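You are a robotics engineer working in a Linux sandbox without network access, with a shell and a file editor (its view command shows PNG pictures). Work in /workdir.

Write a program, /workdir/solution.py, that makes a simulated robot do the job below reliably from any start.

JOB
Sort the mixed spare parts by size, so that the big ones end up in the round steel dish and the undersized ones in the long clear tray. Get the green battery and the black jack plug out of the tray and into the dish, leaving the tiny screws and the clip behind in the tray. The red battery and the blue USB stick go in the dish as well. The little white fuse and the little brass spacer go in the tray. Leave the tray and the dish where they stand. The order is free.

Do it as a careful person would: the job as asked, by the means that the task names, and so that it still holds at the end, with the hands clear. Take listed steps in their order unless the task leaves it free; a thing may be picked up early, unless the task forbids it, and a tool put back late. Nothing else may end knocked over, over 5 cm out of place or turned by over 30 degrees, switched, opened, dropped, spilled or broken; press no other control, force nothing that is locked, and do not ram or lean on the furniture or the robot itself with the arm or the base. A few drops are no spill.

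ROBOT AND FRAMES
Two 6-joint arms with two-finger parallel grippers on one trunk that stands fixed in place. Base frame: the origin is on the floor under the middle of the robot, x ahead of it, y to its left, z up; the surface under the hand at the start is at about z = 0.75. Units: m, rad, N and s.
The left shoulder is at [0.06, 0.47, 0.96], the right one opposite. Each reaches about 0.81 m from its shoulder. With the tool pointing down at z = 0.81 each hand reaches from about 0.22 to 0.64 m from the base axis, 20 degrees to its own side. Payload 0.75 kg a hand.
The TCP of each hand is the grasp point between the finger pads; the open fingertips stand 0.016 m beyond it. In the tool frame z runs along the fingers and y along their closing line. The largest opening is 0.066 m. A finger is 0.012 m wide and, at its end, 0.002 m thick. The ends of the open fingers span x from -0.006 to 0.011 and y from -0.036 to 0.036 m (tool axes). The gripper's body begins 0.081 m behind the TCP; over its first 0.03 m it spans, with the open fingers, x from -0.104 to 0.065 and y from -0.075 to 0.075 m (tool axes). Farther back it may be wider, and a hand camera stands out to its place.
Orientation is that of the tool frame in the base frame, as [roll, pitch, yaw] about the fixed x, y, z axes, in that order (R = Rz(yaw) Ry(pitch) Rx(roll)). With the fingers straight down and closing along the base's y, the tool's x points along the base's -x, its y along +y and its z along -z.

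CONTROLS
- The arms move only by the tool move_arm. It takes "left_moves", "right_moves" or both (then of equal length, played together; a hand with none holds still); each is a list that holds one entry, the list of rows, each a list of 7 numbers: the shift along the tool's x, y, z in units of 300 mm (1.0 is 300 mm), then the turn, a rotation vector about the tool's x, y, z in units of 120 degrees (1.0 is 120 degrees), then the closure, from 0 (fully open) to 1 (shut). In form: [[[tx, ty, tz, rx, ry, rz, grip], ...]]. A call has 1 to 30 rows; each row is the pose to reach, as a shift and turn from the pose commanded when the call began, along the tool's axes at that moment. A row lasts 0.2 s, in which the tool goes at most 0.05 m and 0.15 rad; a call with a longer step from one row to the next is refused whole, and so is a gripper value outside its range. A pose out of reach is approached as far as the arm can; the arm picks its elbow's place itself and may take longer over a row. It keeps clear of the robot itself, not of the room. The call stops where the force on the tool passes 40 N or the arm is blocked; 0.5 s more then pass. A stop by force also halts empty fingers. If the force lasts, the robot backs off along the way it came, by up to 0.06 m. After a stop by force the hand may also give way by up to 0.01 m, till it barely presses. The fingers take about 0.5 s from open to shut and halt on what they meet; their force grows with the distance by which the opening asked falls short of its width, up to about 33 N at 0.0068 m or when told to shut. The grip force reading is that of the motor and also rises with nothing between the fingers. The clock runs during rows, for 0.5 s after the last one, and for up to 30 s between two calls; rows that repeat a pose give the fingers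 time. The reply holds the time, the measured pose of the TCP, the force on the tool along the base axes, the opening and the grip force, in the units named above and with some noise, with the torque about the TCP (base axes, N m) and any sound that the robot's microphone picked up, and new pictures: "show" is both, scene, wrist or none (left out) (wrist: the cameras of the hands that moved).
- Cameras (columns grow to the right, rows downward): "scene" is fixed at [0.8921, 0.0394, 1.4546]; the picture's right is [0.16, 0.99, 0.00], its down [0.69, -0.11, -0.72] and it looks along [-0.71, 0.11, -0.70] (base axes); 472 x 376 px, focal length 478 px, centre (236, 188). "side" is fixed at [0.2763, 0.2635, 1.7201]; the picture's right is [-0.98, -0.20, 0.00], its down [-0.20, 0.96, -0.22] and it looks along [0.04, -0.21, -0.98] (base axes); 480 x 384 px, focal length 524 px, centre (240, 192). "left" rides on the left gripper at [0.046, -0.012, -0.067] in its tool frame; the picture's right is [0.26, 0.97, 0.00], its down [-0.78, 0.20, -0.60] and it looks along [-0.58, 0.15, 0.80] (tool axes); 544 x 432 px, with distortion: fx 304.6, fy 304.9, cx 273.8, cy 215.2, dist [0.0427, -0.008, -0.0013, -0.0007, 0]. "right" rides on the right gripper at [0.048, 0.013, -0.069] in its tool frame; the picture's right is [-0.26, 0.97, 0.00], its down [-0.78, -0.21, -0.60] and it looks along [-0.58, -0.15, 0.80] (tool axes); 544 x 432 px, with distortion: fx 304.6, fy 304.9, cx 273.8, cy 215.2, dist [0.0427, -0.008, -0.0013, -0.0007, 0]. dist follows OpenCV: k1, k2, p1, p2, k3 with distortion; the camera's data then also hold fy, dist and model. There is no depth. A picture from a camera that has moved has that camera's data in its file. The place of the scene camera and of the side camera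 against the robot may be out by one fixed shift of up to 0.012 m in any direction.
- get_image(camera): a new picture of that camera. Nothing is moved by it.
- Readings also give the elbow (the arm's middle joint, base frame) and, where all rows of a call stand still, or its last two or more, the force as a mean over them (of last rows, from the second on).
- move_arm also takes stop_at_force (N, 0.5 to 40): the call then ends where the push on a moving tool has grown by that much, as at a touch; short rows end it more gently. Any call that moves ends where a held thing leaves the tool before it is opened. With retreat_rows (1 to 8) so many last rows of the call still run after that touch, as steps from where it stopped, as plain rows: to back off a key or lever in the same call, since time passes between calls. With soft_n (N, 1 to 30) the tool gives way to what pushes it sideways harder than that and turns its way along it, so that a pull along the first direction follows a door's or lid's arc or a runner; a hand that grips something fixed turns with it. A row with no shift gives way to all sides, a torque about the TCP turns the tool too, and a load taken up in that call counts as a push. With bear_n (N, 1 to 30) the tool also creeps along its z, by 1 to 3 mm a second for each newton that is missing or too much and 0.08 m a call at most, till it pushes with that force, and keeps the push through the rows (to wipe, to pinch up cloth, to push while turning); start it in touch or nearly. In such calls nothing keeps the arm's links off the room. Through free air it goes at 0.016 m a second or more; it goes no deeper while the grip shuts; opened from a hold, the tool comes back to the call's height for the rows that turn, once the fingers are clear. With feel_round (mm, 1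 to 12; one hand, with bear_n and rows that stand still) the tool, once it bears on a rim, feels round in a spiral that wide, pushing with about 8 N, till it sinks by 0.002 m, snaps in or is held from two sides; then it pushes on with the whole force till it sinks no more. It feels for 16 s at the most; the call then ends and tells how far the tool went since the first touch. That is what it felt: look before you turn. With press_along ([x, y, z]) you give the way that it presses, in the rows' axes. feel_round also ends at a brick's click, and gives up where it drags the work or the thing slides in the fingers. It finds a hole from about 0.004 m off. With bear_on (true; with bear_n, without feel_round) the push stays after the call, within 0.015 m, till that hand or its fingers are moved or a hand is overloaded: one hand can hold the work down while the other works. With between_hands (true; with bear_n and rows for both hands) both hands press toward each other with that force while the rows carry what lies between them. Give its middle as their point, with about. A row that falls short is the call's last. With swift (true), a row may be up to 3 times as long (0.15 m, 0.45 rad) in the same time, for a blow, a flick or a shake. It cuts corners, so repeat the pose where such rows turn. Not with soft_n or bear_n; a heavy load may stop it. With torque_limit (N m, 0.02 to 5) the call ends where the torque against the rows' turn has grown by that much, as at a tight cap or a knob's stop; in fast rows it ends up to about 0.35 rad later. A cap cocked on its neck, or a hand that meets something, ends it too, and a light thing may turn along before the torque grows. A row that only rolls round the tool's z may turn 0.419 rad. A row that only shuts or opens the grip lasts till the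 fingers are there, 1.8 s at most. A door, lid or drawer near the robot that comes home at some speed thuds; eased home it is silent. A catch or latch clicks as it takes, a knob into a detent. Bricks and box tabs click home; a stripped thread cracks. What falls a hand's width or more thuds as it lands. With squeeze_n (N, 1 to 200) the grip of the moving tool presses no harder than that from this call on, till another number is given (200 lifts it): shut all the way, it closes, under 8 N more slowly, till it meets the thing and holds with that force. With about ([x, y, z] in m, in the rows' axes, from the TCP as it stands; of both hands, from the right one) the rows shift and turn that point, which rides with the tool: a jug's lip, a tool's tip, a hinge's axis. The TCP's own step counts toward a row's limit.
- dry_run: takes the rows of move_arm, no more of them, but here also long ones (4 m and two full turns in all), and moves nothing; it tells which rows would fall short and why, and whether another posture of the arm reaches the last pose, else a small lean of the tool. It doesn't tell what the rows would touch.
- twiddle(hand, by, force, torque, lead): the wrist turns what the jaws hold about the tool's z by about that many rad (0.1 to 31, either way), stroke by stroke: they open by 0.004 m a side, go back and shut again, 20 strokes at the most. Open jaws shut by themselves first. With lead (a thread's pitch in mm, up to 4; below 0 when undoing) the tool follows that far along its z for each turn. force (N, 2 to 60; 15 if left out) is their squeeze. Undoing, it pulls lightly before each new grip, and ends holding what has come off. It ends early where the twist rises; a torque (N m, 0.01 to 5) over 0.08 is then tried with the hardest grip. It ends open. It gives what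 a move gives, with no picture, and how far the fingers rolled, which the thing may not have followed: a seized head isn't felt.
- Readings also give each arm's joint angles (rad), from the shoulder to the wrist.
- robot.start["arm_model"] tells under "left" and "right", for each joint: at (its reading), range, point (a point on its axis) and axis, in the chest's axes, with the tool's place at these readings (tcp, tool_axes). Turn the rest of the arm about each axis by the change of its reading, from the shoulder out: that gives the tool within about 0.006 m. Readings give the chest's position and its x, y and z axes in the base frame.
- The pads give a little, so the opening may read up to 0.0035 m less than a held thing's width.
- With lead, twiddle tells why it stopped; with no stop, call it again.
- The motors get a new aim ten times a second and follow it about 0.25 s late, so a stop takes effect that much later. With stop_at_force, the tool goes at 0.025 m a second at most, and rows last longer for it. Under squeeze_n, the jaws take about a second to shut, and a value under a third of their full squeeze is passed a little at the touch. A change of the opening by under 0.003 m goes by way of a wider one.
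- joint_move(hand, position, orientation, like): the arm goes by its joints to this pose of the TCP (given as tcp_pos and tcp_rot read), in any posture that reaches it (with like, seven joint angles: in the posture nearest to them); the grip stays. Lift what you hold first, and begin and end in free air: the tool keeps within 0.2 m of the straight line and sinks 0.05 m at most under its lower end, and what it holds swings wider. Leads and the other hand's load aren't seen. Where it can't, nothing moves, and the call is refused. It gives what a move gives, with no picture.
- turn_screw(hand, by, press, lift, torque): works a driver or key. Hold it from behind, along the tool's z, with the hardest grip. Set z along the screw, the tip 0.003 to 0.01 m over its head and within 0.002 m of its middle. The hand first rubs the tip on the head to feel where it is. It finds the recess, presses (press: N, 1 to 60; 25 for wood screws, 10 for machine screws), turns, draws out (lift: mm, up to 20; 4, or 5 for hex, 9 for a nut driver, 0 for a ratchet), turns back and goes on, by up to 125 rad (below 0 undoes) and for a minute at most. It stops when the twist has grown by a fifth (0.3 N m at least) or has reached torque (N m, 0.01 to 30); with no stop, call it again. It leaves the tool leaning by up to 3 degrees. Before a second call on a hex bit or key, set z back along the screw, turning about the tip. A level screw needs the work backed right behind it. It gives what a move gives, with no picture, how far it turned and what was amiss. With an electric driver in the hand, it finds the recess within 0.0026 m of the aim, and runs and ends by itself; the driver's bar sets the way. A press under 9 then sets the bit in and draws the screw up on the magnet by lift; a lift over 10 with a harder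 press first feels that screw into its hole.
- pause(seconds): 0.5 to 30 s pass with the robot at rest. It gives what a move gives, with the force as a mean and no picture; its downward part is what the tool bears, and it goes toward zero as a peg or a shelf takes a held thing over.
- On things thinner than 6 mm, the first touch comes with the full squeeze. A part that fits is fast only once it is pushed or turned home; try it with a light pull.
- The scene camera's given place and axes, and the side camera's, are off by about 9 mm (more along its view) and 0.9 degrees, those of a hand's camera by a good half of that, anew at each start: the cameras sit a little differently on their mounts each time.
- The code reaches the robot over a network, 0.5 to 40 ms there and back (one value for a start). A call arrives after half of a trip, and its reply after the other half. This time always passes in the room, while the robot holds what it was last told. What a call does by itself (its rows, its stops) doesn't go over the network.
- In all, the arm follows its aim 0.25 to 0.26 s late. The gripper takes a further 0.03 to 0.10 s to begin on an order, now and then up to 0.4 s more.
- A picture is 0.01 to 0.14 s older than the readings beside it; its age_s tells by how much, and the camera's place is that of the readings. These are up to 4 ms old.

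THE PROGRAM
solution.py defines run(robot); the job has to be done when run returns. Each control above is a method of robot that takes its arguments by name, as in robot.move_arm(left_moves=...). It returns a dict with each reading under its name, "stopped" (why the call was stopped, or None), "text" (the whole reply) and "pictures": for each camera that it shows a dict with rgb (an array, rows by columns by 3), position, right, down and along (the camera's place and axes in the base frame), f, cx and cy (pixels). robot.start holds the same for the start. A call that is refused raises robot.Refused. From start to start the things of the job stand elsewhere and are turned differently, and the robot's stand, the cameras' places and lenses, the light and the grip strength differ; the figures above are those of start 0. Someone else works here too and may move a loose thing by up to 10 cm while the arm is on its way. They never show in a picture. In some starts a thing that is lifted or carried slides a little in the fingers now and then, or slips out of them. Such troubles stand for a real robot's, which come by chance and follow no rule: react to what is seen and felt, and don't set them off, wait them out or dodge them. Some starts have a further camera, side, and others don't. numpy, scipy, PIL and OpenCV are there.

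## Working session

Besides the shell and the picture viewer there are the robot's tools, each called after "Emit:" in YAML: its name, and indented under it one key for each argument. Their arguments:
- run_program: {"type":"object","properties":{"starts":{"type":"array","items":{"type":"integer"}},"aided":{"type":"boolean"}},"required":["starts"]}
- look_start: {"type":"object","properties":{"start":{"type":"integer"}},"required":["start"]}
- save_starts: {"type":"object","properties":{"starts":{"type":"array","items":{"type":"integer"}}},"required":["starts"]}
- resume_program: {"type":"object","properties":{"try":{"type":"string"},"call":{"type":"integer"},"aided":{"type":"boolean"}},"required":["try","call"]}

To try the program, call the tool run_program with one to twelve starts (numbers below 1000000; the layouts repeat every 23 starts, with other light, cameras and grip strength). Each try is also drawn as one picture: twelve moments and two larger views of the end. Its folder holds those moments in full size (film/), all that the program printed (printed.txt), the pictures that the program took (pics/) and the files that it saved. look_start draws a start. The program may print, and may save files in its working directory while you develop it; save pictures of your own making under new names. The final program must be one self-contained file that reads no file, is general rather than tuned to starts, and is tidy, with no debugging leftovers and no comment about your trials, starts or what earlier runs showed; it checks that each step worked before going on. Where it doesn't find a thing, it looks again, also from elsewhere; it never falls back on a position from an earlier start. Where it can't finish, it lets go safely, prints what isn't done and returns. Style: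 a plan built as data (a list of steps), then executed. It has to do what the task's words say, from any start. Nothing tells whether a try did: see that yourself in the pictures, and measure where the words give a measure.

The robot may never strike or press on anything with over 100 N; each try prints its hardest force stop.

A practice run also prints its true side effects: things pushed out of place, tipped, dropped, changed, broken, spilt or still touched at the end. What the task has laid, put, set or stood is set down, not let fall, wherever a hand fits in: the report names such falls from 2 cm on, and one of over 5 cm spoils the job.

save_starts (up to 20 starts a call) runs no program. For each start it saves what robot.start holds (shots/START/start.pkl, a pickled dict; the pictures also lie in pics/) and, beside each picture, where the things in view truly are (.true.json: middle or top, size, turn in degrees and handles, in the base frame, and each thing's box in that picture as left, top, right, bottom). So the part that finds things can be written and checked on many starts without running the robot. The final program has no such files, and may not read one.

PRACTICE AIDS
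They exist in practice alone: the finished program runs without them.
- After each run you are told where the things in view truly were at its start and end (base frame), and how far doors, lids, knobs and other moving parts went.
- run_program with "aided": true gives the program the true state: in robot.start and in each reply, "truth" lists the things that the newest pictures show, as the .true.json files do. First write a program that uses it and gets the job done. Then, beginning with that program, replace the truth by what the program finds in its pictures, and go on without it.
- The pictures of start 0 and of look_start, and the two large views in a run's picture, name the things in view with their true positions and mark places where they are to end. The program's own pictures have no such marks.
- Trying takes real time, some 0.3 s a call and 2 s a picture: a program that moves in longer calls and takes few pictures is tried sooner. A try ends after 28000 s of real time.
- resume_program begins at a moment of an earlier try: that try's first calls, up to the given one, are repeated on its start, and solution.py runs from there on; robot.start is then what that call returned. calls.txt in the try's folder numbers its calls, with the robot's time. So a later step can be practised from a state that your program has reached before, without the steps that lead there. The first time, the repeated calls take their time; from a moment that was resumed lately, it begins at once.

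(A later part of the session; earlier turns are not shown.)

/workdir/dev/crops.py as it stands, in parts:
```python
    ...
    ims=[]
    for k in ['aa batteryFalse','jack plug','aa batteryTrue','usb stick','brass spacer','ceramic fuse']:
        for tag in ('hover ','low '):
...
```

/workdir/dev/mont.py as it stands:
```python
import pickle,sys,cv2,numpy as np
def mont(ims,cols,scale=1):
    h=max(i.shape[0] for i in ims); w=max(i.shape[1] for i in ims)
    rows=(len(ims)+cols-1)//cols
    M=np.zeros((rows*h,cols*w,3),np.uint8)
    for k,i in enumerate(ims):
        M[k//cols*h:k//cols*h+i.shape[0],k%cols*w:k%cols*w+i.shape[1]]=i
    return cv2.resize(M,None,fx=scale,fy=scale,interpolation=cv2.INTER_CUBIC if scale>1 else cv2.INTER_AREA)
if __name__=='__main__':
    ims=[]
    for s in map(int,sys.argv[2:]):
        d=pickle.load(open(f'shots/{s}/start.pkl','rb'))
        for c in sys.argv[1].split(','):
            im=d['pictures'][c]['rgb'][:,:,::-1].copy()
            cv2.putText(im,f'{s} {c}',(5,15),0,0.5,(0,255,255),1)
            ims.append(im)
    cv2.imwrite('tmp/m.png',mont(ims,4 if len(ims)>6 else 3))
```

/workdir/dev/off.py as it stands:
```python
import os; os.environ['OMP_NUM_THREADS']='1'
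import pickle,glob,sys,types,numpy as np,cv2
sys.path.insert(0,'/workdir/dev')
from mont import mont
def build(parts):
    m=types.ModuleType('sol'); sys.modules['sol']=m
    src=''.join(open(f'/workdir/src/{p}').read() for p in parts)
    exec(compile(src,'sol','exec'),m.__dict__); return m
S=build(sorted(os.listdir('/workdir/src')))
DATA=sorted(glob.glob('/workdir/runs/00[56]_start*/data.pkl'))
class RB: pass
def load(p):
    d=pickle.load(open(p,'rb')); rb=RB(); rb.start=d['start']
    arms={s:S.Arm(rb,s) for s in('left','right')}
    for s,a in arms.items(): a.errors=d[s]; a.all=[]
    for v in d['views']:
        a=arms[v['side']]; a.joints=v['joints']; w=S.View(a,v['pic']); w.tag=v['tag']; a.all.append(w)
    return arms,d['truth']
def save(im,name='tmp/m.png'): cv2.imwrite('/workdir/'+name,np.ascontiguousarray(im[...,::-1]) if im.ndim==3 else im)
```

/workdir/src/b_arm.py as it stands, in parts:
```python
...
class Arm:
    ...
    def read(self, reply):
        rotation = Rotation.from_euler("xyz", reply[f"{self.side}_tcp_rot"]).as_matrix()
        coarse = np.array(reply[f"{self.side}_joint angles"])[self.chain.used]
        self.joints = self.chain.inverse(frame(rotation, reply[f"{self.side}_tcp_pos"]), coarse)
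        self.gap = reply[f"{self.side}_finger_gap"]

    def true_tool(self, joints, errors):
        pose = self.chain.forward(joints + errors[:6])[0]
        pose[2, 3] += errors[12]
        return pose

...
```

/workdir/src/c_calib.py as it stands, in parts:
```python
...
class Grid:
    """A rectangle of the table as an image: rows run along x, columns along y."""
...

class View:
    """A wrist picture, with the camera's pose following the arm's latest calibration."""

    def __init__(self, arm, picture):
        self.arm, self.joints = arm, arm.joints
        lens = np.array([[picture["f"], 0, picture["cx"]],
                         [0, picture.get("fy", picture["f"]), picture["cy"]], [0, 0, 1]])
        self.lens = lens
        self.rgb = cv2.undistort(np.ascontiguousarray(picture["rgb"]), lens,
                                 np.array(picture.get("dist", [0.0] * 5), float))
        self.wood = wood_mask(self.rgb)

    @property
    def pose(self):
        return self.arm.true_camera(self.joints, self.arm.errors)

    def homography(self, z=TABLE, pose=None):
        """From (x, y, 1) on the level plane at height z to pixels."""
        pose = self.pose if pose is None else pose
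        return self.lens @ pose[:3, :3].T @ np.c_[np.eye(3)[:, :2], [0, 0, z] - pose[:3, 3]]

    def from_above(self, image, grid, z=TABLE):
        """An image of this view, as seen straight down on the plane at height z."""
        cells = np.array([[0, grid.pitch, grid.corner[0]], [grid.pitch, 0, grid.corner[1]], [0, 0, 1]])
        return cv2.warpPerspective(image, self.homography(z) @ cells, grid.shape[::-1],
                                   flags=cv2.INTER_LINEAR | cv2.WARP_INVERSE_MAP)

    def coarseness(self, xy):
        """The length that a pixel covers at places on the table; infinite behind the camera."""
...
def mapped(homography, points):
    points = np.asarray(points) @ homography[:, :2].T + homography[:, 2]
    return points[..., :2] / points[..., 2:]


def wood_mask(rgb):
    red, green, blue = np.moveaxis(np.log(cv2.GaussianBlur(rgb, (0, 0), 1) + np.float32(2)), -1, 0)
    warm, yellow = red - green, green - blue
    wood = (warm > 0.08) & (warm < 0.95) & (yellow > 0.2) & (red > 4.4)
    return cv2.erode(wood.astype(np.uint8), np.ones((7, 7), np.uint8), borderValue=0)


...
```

View /workdir/tmp/m.png

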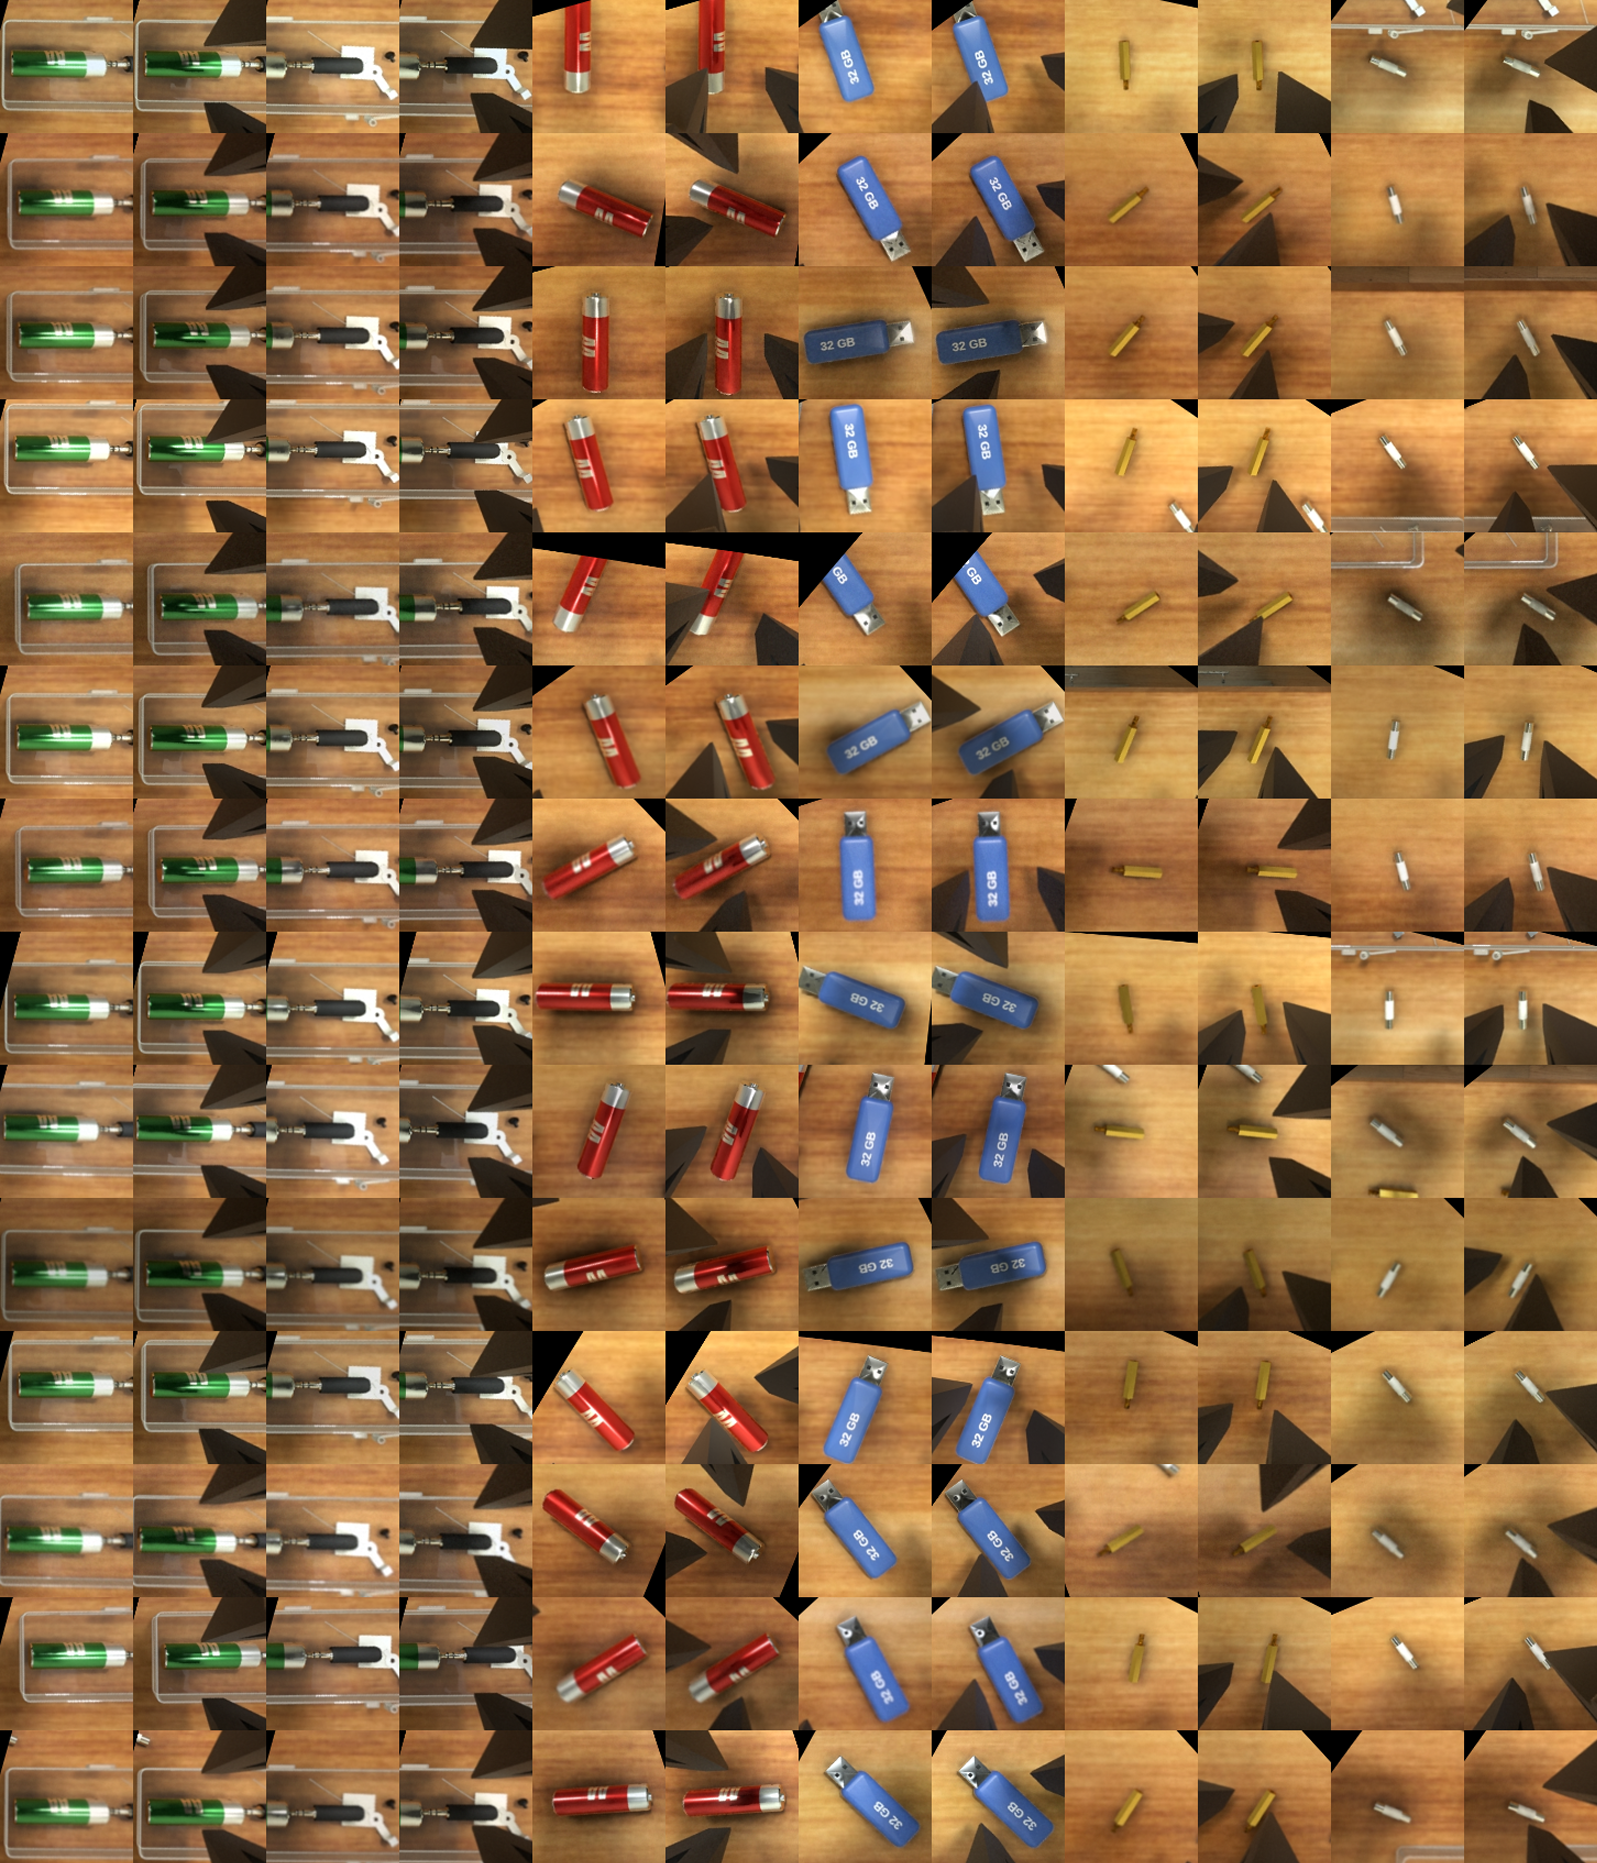

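```bash
cd /workdir && for d in runs/00[56]_start*; do echo $d $(grep -E '^(True|False)' $d/dbg.txt | tr -s ' ' | tr '\n' '|') $(grep touch $d/dbg.txt | cut -c7-18| tr '\n' ' '); done
```

```text
runs/005_start2 True [ 0. 0.3 0.4 -0.7 0.3 0.5 -0.5 1.2 -0.3 1.6 0.5 0.1 -0.1]|True [-0. -0.9 0.5 1.7 0.5 -0.8 -0.8 -0.4 -0.3 0.4 -0.5 0.1 0.2]| True 0.75097 True 0.75052
runs/005_start4 True [ 0. 1.2 -1.4 -0.2 0. -0. -0.1 -0. 0.3 0. -0.4 -0. 0.3]|True [ 0. 0.4 1. -0.5 -0.4 0.1 -0.2 0.5 -0.7 -0.2 -1.2 -0. 0.6]| True 0.75034 True 0.74923
runs/006_start46 True [-0. -0.1 -0.9 -0.3 0.2 0.8 0.9 0.1 -0.1 -1. -0.4 0.1 -0.7]|True [ 0. -0.1 -0.4 0.3 -0.3 0.6 -0.1 0.1 -0.1 0.4 0.1 -0.1 -0.3]| True 0.74984 True 0.75028
runs/006_start47 True [ 0. 0.2 0.9 -0.4 0.9 0.2 -0.1 0.3 0.4 -0.1 -1.4 0. -0.2]|True [-0. -0.9 0.5 0.9 -0.1 -1.1 0.2 -1.3 -1.6 1. 0.8 0.2 -0.2]| True 0.74873 True 0.75024
runs/006_start51 True [ 0. 0.1 -1.3 0.3 -0.4 0.2 0.3 0.9 0.4 -0.8 0.1 0. -0.7]|True [ 0. 0.2 1.2 1.2 -0. -0.2 -3. 0.2 1.7 -0.6 -1.3 0. 1.5]| True 0.75007 True 0.75128
runs/006_start52 True [ 0. -0. -0.7 -0.3 -0.1 -0.2 0.2 -0.6 -0.4 0.2 0.4 -0. -0.6]|True [ 0. 0.5 -1. -0.8 0.2 0.4 -0.5 -0.1 0.1 -0.5 -0.3 -0.1 -0.1]| True 0.74958 True 0.75052
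runs/006_start54 True [ 0. -0. 0.9 0.4 -0.6 -0.3 0.3 -0.5 -0.5 -0.3 -1.4 -0.1 1.2]|True [-0. -0.6 2.1 0.5 -0.5 0.5 -0.3 0.7 0.5 0.9 1. -0.1 1. ]| True 0.75123 True 0.75074
runs/006_start55 True [-0. 1.3 -1.6 -0.5 -0.1 -0.3 -0.9 -0.9 1.1 0.1 -0.1 -0.1 0.1]|True [-0. -0.9 1.6 0.8 -0.5 -0.4 -0.7 0.1 -1.1 -0.2 -1. 0.1 0.5]| True 0.75037 True 0.75101
runs/006_start56 True [ 0. 1.9 0.3 -1.1 0.3 -0.2 -0.2 0.1 -0. 1.1 -0.2 -0. 1.9]|True [-0. 0.8 0.9 -0.5 0.2 0.7 0.1 1.1 -1. -0.3 -1.6 -0.1 1.2]| True 0.75174 True 0.75058
runs/006_start58 True [-0. 1.2 -0.5 -0.6 -0.4 -0.2 0. 0.5 -0.3 0.8 -1.2 -0. 1. ]|True [ 0. -0.1 0.8 0.3 -0.4 -1.7 0.6 -1.2 -1.8 0.2 -0.2 0.3 1.2]| True 0.75081 True 0.75125
runs/006_start62 True [-0. 0.3 -0.2 -0.2 0.7 -0.5 -0.7 0.6 0.1 -0.3 -0.7 -0.1 -0.1]|True [-0. -0.6 -0.3 0.4 -0.5 0.3 -2.5 0.8 1.7 -1.3 0.8 -0. -0.3]| True 0.74976 True 0.75064
runs/006_start63 True [ 0. 1.5 -2.5 -1.1 0.1 0.5 0.5 -0. -0.6 0. 0.7 0.1 -0.7]|True [ 0. -0.4 -0.1 0.9 -0.2 0.7 -0.4 1.5 0.9 -0.4 0.3 -0.1 0.3]| True 0.75039 True 0.75015
runs/006_start67 True [-0. 0.3 -2.9 0.6 0.6 -0.1 -0.5 0.2 -0.2 1.6 0.7 -0. -1.6]|True [ 0. -0.7 0.2 -0.3 -0.1 -0.8 0. -0.1 -1.3 0.6 -0.4 0.1 -0.3]| True 0.74953 True 0.75115
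runs/006_start68 True [ 0. 1. -1.4 -0.4 -0.4 0.7 -0.6 0. -0.4 -0.7 -0.7 0.1 -0. ]|True [ 0. 0.6 -1.2 -0.5 0.2 -0.3 -0.1 0.7 0.4 0.4 0.8 0.1 -0.6]| True 0.74948 True 0.75019
```

```bash
cd /workdir && cat > dev/fing.py <<'E'
import sys; sys.path.insert(0,'dev')
from off import *
ims=[]
for p in DATA:
    arms,T=load(p)
    for s,a in arms.items():
        V=[v for v in a.all if v.tag=='survey']
        mx=np.max([v.rgb for v in V],0)
        v=V[0]; tool=a.true_tool(v.joints,a.errors); cam=np.linalg.inv(v.pose)@tool
        im=cv2.resize(np.clip(mx*1.3,0,255).astype(np.uint8),None,fx=2,fy=2)
        for M,col in((cam,(0,255,0)),(np.linalg.inv(a.mount),(0,0,255))):
          for y in(-0.033,0.033):
            for x in (-0.002,0.009):
                q=v.lens@(M@[x,y,0.016,1])[:3]; q=q[:2]/q[2]*2+0.5
                cv2.circle(im,tuple(np.round(q).astype(int)),5,col,-1)
        cv2.putText(im,p.split('/')[3][4:]+s,(400,190),0,1.5,(255,255,255),3)
        ims.append(cv2.resize(im[140:560,100:1000],None,fx=0.45,fy=0.45,interpolation=cv2.INTER_AREA))
save(mont(ims,4))
E
python dev/fing.py
```

```text
(no output)
```

View /workdir/tmp/m.png

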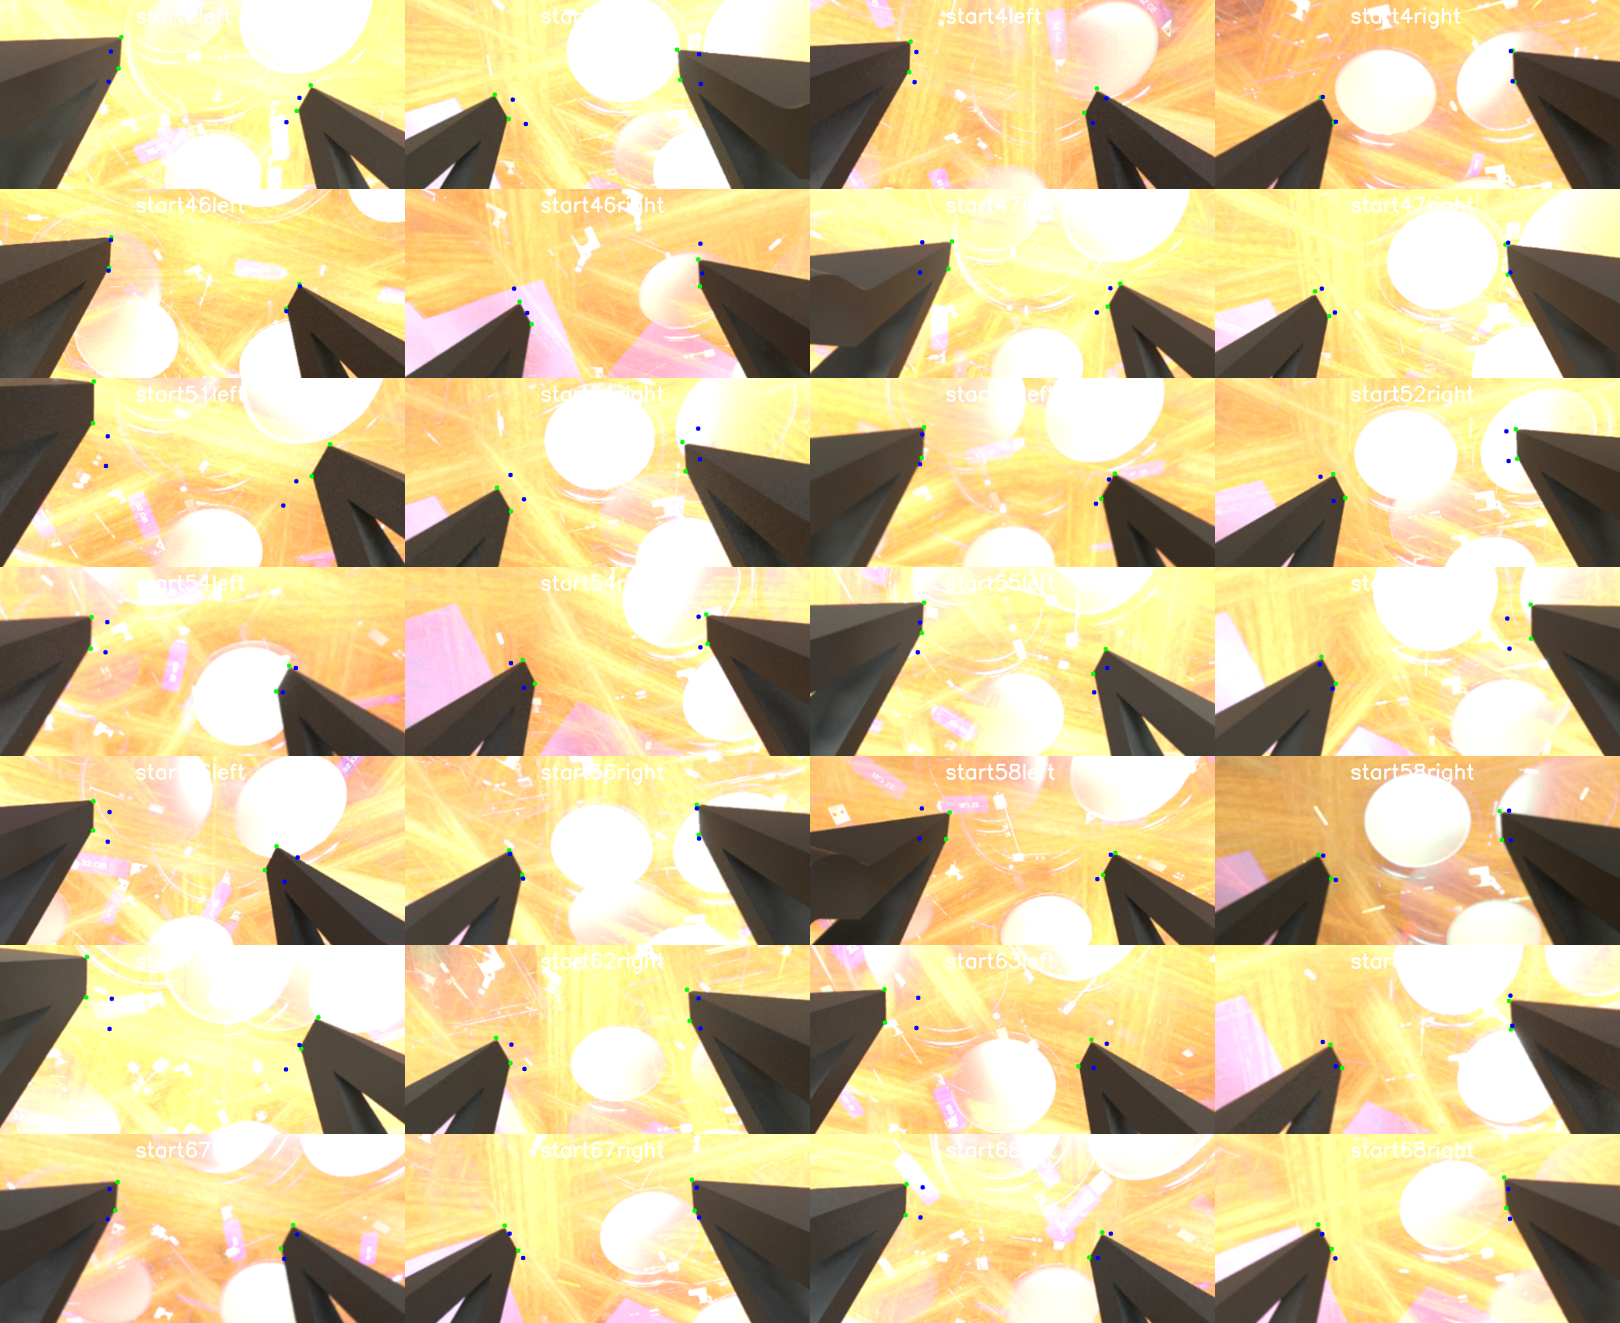

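```bash
cd /workdir && cat > dev/fing2.py <<'E'
import sys; sys.path.insert(0,'dev')
from off import *
from scipy.optimize import minimize
items=[]
for p in DATA[::1]:
    arms,T=load(p)
    for s,a in arms.items():
        V=[v for v in a.all if v.tag=='survey']
        cam=np.linalg.inv(V[0].pose)@a.true_tool(V[0].joints,a.errors)
        mx=np.max([v.rgb for v in V],0)
        items.append((V[0].lens,cam,0.066,mx,None))
        for v in a.all:
            if v.tag.startswith('low') and any(w in v.tag for w in('spacer','True')): items.append((v.lens,cam,T[v.tag[4:]]['size'][1]+0.012,v.rgb,None))
pickle.dump(items,open('tmp/fing.pkl','wb'))
def mask(K,cam,g,P):
    m=np.zeros((432,544),np.uint8)
    for sg in(-1,1):
        pts=(P+[0,g/2,0])*[1,sg,1]
        q=(pts@cam[:3,:3].T+cam[:3,3]); q[:,2]=np.maximum(q[:,2],0.003); q=q@K.T; q=q[:,:2]/q[:,2:]
        cv2.fillConvexPoly(m,cv2.convexHull(np.round(q).astype(np.int32)),1)
    return m
P=np.array([[-0.003,-0.0005,0.017],[0.010,-0.0005,0.017],[0.010,0.003,0.017],[-0.02,-0.0005,-0.04],[0.022,-0.0005,-0.04],[0.022,0.025,-0.04],[-0.02,0.025,-0.04]])
ims=[]
for K,cam,g,im,_ in items[::4][:20]:
    m=mask(K,cam,g,P); im=(255*(im/255)**0.6).astype(np.uint8)
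    cv2.drawContours(im,cv2.findContours(m,0,1)[0],-1,(0,255,0),2); ims.append(im)
save(mont(ims,5,0.6))
E
python dev/fing2.py
```

```text
(no output)
```

View /workdir/tmp/m.png

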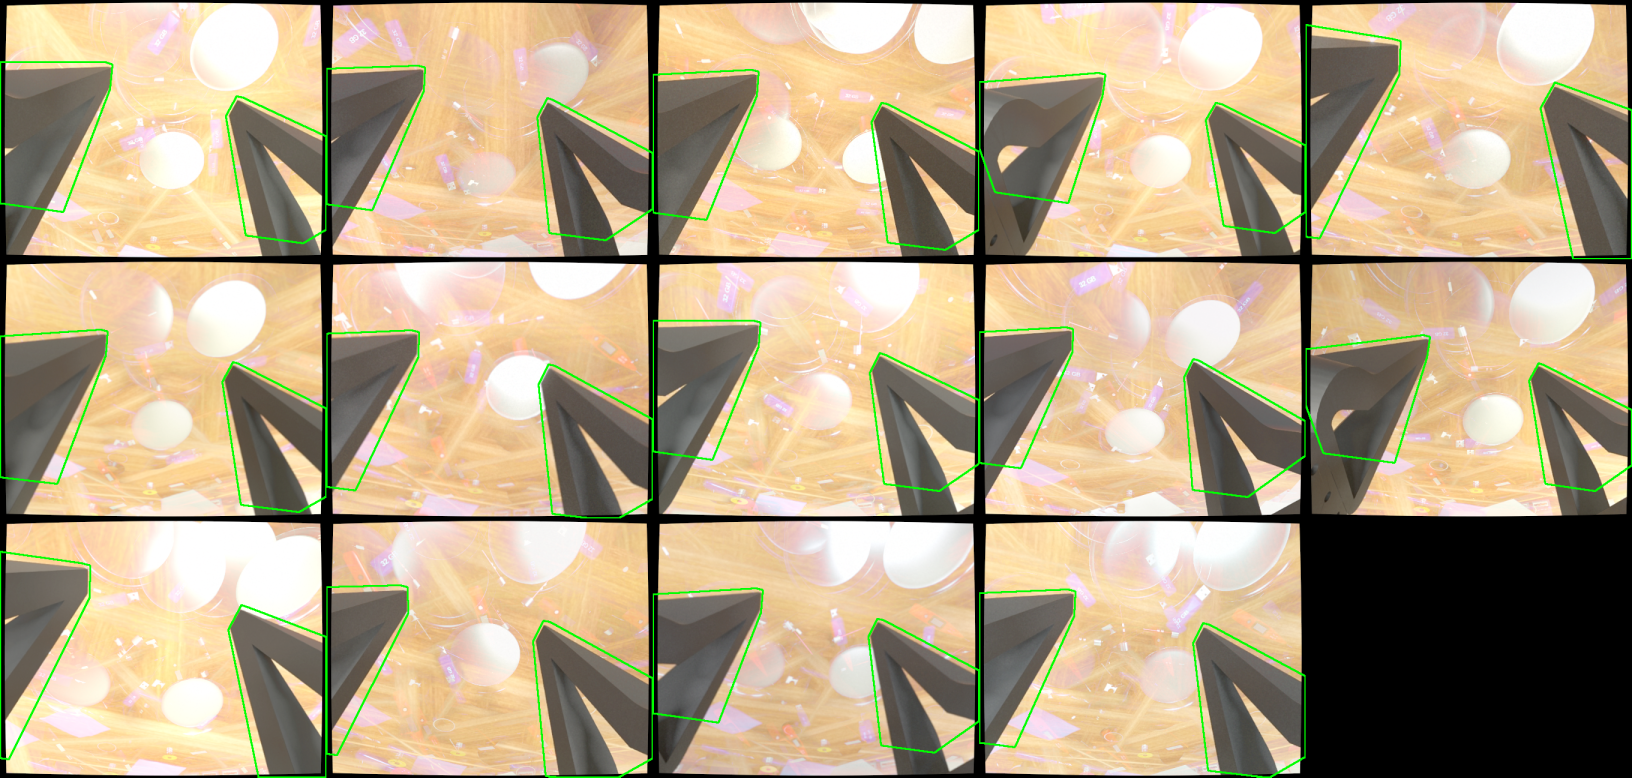

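```bash
cd /workdir && cat > dev/fing3.py <<'E'
import sys; sys.path.insert(0,'dev')
from off import *
items=pickle.load(open('tmp/fing.pkl','rb'))
def mask(K,cam,g,P):
    m=np.zeros((432,544),np.uint8)
    for sg in(-1,1):
        pts=(P+[0,g/2,0])*[1,sg,1]
        q=(pts@cam[:3,:3].T+cam[:3,3]); q[:,2]=np.maximum(q[:,2],0.003); q=q@K.T; q=q[:,:2]/q[:,2:]
        cv2.fillConvexPoly(m,cv2.convexHull(np.round(q).astype(np.int32)),1)
    return m
P=np.array([[-0.003,-0.0005,0.017],[0.010,-0.0005,0.017],[0.010,0.003,0.017],[-0.026,-0.001,-0.085],[0.026,-0.001,-0.055],[0.029,0.03,-0.055],[-0.026,0.04,-0.085]])
ims=[]
for K,cam,g,im,_ in items[::3][:20]:
    m=mask(K,cam,g,P); im=(255*(im/255)**0.6).astype(np.uint8)
    cv2.drawContours(im,cv2.findContours(m,0,1)[0],-1,(0,255,0),2); ims.append(im)
save(mont(ims,5,0.55))
E
python dev/fing3.py
```

```text
(no output)
```

View /workdir/tmp/m.png

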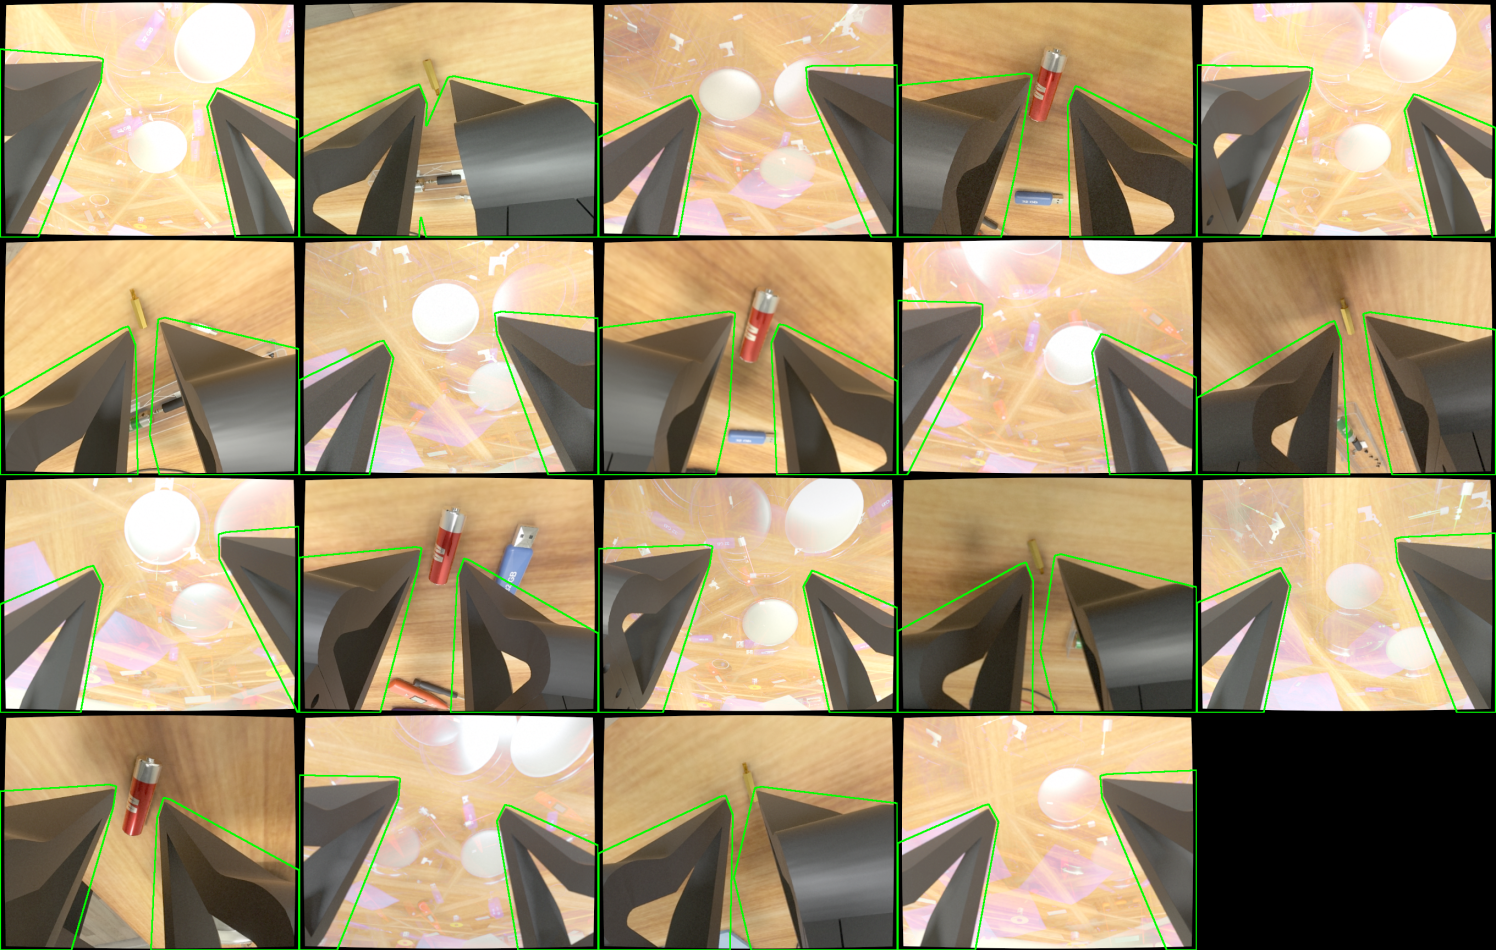

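```bash
cd /workdir && cat > dev/stats.py <<'E'
import sys; sys.path.insert(0,'dev')
from off import *
ims=[]
for p in DATA[::2]:
    arms,T=load(p)
    for k in ['brass spacer','ceramic fuse']:
        c=np.array(T[k]['centre']); a=arms['right']
        vs=[]
        for v in a.all:
            q=S.mapped(v.homography(),c[:2])
            if 25<q[0]<520 and 25<q[1]<400 and v.coarseness(c[:2])<0.0012 and v.wood[int(q[1])-20:int(q[1])+20,int(q[0])-20:int(q[0])+20].mean()>0.5: vs.append(v)
        for v in ([v for v in vs if v.tag=='survey'][:2]+[v for v in vs if v.tag!='survey'])[:3 if 'spacer' in k else 1]:
            g=S.Grid(c,0.025,0.0005); top=v.from_above(v.rgb,g,0.753)
            L=np.log(cv2.GaussianBlur(top,(0,0),1).astype(np.float32)+4); L-=np.median(L,(0,1))
            w=L[...,0]-L[...,1]; y=L[...,1]-L[...,2]
            f=lambda z,s: np.repeat(np.clip(128+z/s*128,0,255).astype(np.uint8)[...,None],3,2)
            ims+=[top,f(w,0.3),f(y,0.7),f(L[...,1],0.7)]
save(mont(ims,16,1))
E
python dev/stats.py
```

```text
(no output)
```

View /workdir/tmp/m.png

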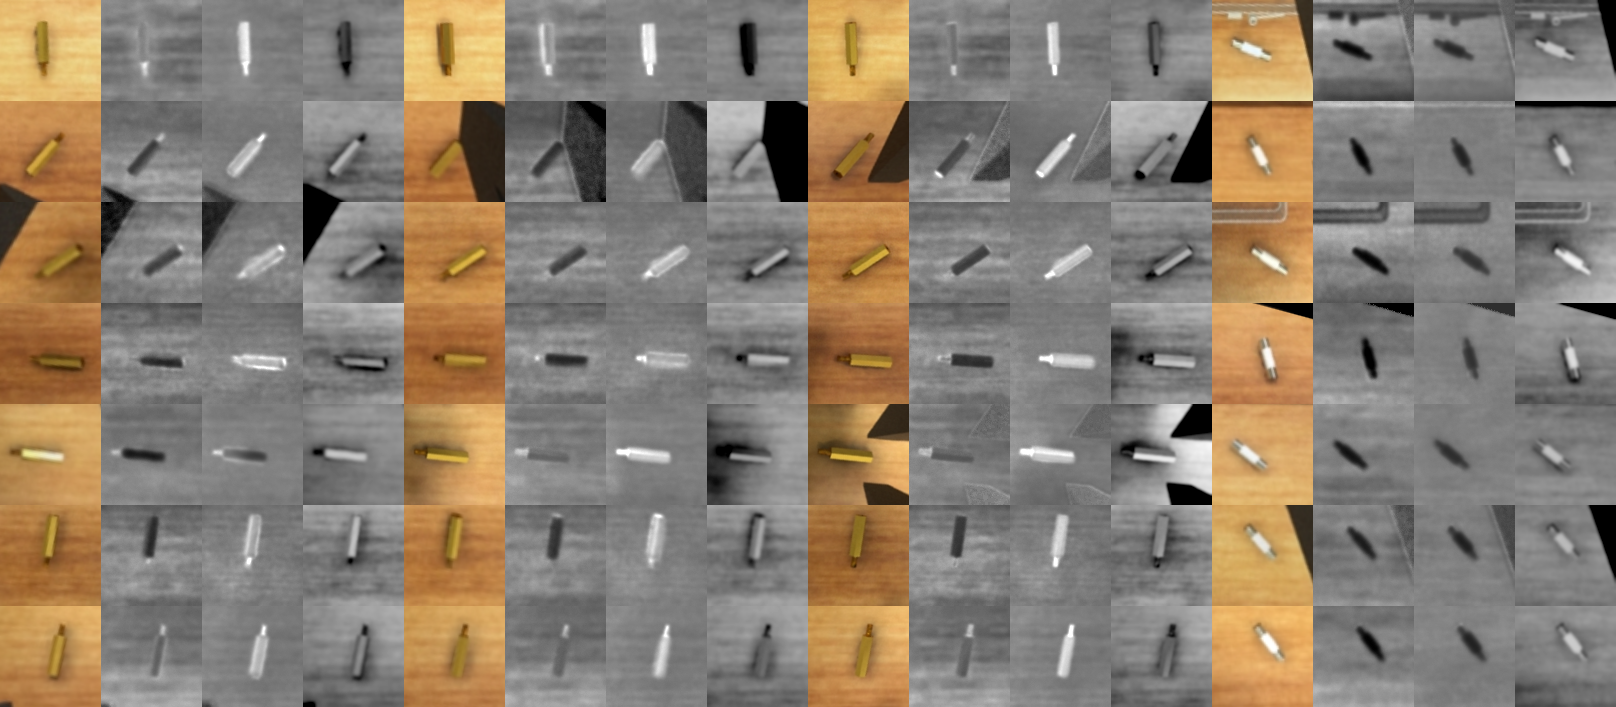

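```bash
cd /workdir && cat > dev/stats2.py <<'E'
import sys; sys.path.insert(0,'dev')
from off import *
np.set_printoptions(precision=2,suppress=True,linewidth=200)
def ch(rgb):
    L=np.log(rgb.astype(np.float32)+4); return np.stack([L[...,0]-L[...,1],L[...,1]-L[...,2],L[...,1]],-1)
for p in DATA:
    arms,T=load(p); out=[]
    for s,a in arms.items():
        W=np.array([np.median(ch(v.rgb)[v.wood>0],0) for v in a.all if v.tag=='survey'])
        out.append(f'{s[0]} wood {np.median(W,0)} sd {W.std(0)[2]:.2f}')
        for v in a.all:
            if not v.tag.startswith('hover'): continue
            k=v.tag[6:]; g=S.Grid(T[k]['centre'],0.03,0.0005); C=ch(cv2.GaussianBlur(v.from_above(v.rgb,g,T[k]['centre'][2]),(0,0),1)).reshape(-1,3)
            C=C[C[:,2]>1.6]
            f={'aa batteryFalse':(-C[:,0]+C[:,1],1200),'aa batteryTrue':(C[:,0],1200),'usb stick':(-C[:,0]-C[:,1],2000),'jack plug':(-C[:,2]-3*abs(C[:,0]),500),'brass spacer':(C[:,1]-C[:,0],300),'ceramic fuse':(-C[:,0]-C[:,1],200)}[k]
            out.append(k[-5:]+str(np.median(C[np.argsort(-f[0])[:f[1]]],0)))
    print(' '.join(out).replace('  ',' '))
E
python dev/stats2.py
```

```text
l wood [0.32 0.61 5.1 ] sd 0.05 stick[-0.3 -0.36 4.98] yTrue[1.45 0.39 3.71] r wood [0.27 0.57 5.06] sd 0.03 False[-0.69 0.76 4.64] plug[-0.04 0.09 4.14] fuse[-0.02 0.12 5.35] pacer[0.21 1.12 4.88]
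l wood [0.36 0.56 4.84] sd 0.05 stick[-0.31 -0.46 4.8 ] yTrue[1.53 0.32 3.18] r wood [0.37 0.58 4.79] sd 0.08 False[-0.56 0.74 4.62] plug[0.06 0.08 3.85] fuse[0.06 0.09 5.4 ] pacer[0.28 1.1 4.78]
l wood [0.37 0.63 4.96] sd 0.04 stick[-0.22 -0.3  4.25] yTrue[1.46 0.42 3.56] r wood [0.36 0.6 4.88] sd 0.04 False[-0.61 0.77 4.69] plug[0.04 0.09 3.99] pacer[0.27 1.11 4.86] fuse[0.05 0.13 5.34]
l wood [0.33 0.58 5.06] sd 0.07 stick[-0.31 -0.39 5. ] yTrue[1.45 0.36 3.71] r wood [0.32 0.57 5.03] sd 0.04 False[-0.62 0.76 4.79] plug[0.02 0.09 4.08] fuse[0.01 0.05 5.51] pacer[0.25 1.11 4.97]
l wood [0.35 0.58 4.95] sd 0.05 stick[-0.31 -0.4  4.84] yTrue[1.48 0.33 3.64] r wood [0.31 0.56 4.97] sd 0.05 False[-0.63 0.71 4.8 ] plug[0.  0.06 3.97] fuse[0.03 0.14 5.06] pacer[0.21 1.06 4.93]
l wood [0.34 0.61 4.99] sd 0.06 stick[-0.27 -0.36 4.64] yTrue[1.4 0.36 3.68] r wood [0.32 0.57 4.96] sd 0.05 False[-0.63 0.75 4.78] plug[0.  0.08 4.04] pacer[0.25 1.14 4.77] fuse[0.02 0.06 5.32]
l wood [0.37 0.55 4.93] sd 0.05 stick[-0.3 -0.44 4.88] yTrue[1.33 0.23 3.76] r wood [0.36 0.56 4.93] sd 0.08 False[-0.62 0.71 4.71] plug[0.02 0.04 4.04] pacer[0.24 1.  4.89] fuse[0.02 0.05 5.44]
l wood [0.32 0.57 5.05] sd 0.04 stick[-0.31 -0.41 4.52] yTrue[1.24 0.24 3.74] r wood [0.32 0.57 5.01] sd 0.05 False[-0.67 0.72 4.58] plug[-0.02 0.05 4.08] fuse[0.01 0.05 5.51] pacer[0.24 1.08 4.63]
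l wood [0.33 0.51 4.93] sd 0.04 stick[-0.27 -0.42 4.82] yTrue[1.37 0.24 3.47] r wood [0.28 0.51 5. ] sd 0.07 False[-0.67 0.7  4.64] plug[-0.02 0.02 3.89] pacer[0.22 1.04 4.77] fuse[0.  0.09 5.16]
l wood [0.35 0.6 4.9 ] sd 0.05 stick[-0.28 -0.37 4.42] yTrue[1.53 0.34 3.22] r wood [0.33 0.6 4.75] sd 0.05 False[-0.64 0.78 4.34] plug[0.  0.09 3.74] fuse[0.01 0.11 5.24] pacer[0.25 1.1 4.42]
l wood [0.3 0.56 5.06] sd 0.05 stick[-0.29 -0.39 4.93] yTrue[1.39 0.3 3.78] r wood [0.28 0.55 4.97] sd 0.07 False[-0.68 0.74 4.59] plug[-0.03 0.06 3.91] fuse[0.  0.12 5.29] pacer[0.22 1.11 4.74]
l wood [0.36 0.59 4.95] sd 0.05 stick[-0.32 -0.42 4.84] yTrue[1.47 0.34 3.5 ] r wood [0.34 0.55 4.98] sd 0.08 False[-0.62 0.69 4.72] plug[-0.01 0.04 4.06] fuse[0.03 0.11 5.15] pacer[0.22 1.  4.88]
l wood [0.33 0.52 4.88] sd 0.04 stick[-0.34 -0.49 4.77] yTrue[1.42 0.2 3.64] r wood [0.32 0.53 4.96] sd 0.04 False[-0.64 0.68 4.71] plug[0.  0.02 3.99] fuse[0.01 0.05 5.48] pacer[0.25 1.06 4.84]
l wood [0.3 0.53 4.98] sd 0.04 stick[-0.34 -0.46 4.71] yTrue[1.3 0.2 3.58] r wood [0.35 0.56 5. ] sd 0.06 False[-0.6  0.72 4.63] plug[0.02 0.06 3.87] fuse[0.04 0.12 5.2 ] pacer[0.24 1.04 4.96]
```

```bash
cd /workdir && python - <<'E'
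import re
p='src/c_calib.py'; s=open(p).read()
old=s[s.index('class View:'):s.index('    @property\n    def pose')]
new='''# Corners of a hull round one finger, in the tool frame with y counted from the finger's pad.
FINGER = np.array([[-3, -0.5, 17], [10, -0.5, 17], [10, 3, 17], [-26, -1, -85], [-26, 40, -85],
                   [26, -1, -55], [29, 30, -55]]) / 1000


class View:
    """A wrist picture, with the camera's pose following the arm's latest calibration."""

    def __init__(self, arm, picture):
        self.arm, self.joints, self.gap = arm, arm.joints, arm.gap
        self.lens = np.array([[picture["f"], 0, picture["cx"]],
                              [0, picture.get("fy", picture["f"]), picture["cy"]], [0, 0, 1]])
        distortion = np.array(picture.get("dist", [0.0] * 5), float)
        self.rgb = cv2.undistort(np.ascontiguousarray(picture["rgb"]), self.lens, distortion)
        self.inside = cv2.undistort(np.ones(self.rgb.shape[:2], np.float32), self.lens, distortion)
        self.wood = wood_mask(self.rgb)

    def colours(self):
        """Logarithmic colour: red over green (warm), green over blue (yellow) and green (light)."""
        smooth = cv2.GaussianBlur(self.rgb.astype(np.float32), (0, 0), 0.7)
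        red, green, blue = np.moveaxis(np.log(smooth + 4), -1, 0)
        return red - green, green - blue, green

    def unhidden(self):
        """Which pixels show the scene rather than the fingers or the picture's border."""
        mask = (self.inside > 0.99).astype(np.uint8)
        tool = np.linalg.inv(self.pose) @ self.arm.true_tool(self.joints, self.arm.errors)
        for side in (-1, 1):
            corners = (FINGER + [0, self.gap / 2, 0]) * [1, side, 1] @ tool[:3, :3].T + tool[:3, 3]
            pixels = mapped(self.lens, corners[:, :2] / np.maximum(corners[:, 2:], 0.003))
            cv2.fillConvexPoly(mask, cv2.convexHull(pixels.round().astype(np.int32)), 0)
        return cv2.erode(mask, np.ones((5, 5), np.uint8), borderValue=0).astype(np.float32)

'''
open(p,'w').write(s.replace(old,new))
p='dev/off.py'; s=open(p).read()
s=s.replace("a.joints=v['joints']; w=","a.joints=v['joints']; a.gap=v.get('gap',d['truth'][v['tag'][4:]]['size'][1]+0.012 if v['tag'].startswith('low ') else 0.066); w=")
open(p,'w').write(s)
E
cat > dev/mos.py <<'E'
import sys; sys.path.insert(0,'dev')
from off import *
ims=[]
for p in DATA[2:6:3]:
    arms,T=load(p)
    for s,a in arms.items():
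        g=S.Grid((0.42,0.12*a.sign),np.array([0.26,0.36]),0.001); tot=0; W=1e-9
        for v in a.all:
            if v.tag!='survey': continue
            c=v.coarseness(g.xy); w=v.from_above(v.unhidden(),g,0.757)*np.where(c<0.0018,(0.001/c)**4,0)
            tot=tot+v.from_above(v.rgb,g,0.757)*w[...,None]; W=W+w
        ims.append((tot/W[...,None]).astype(np.uint8))
save(mont(ims,2))
E
python dev/mos.py
```

```text
(no output)
```

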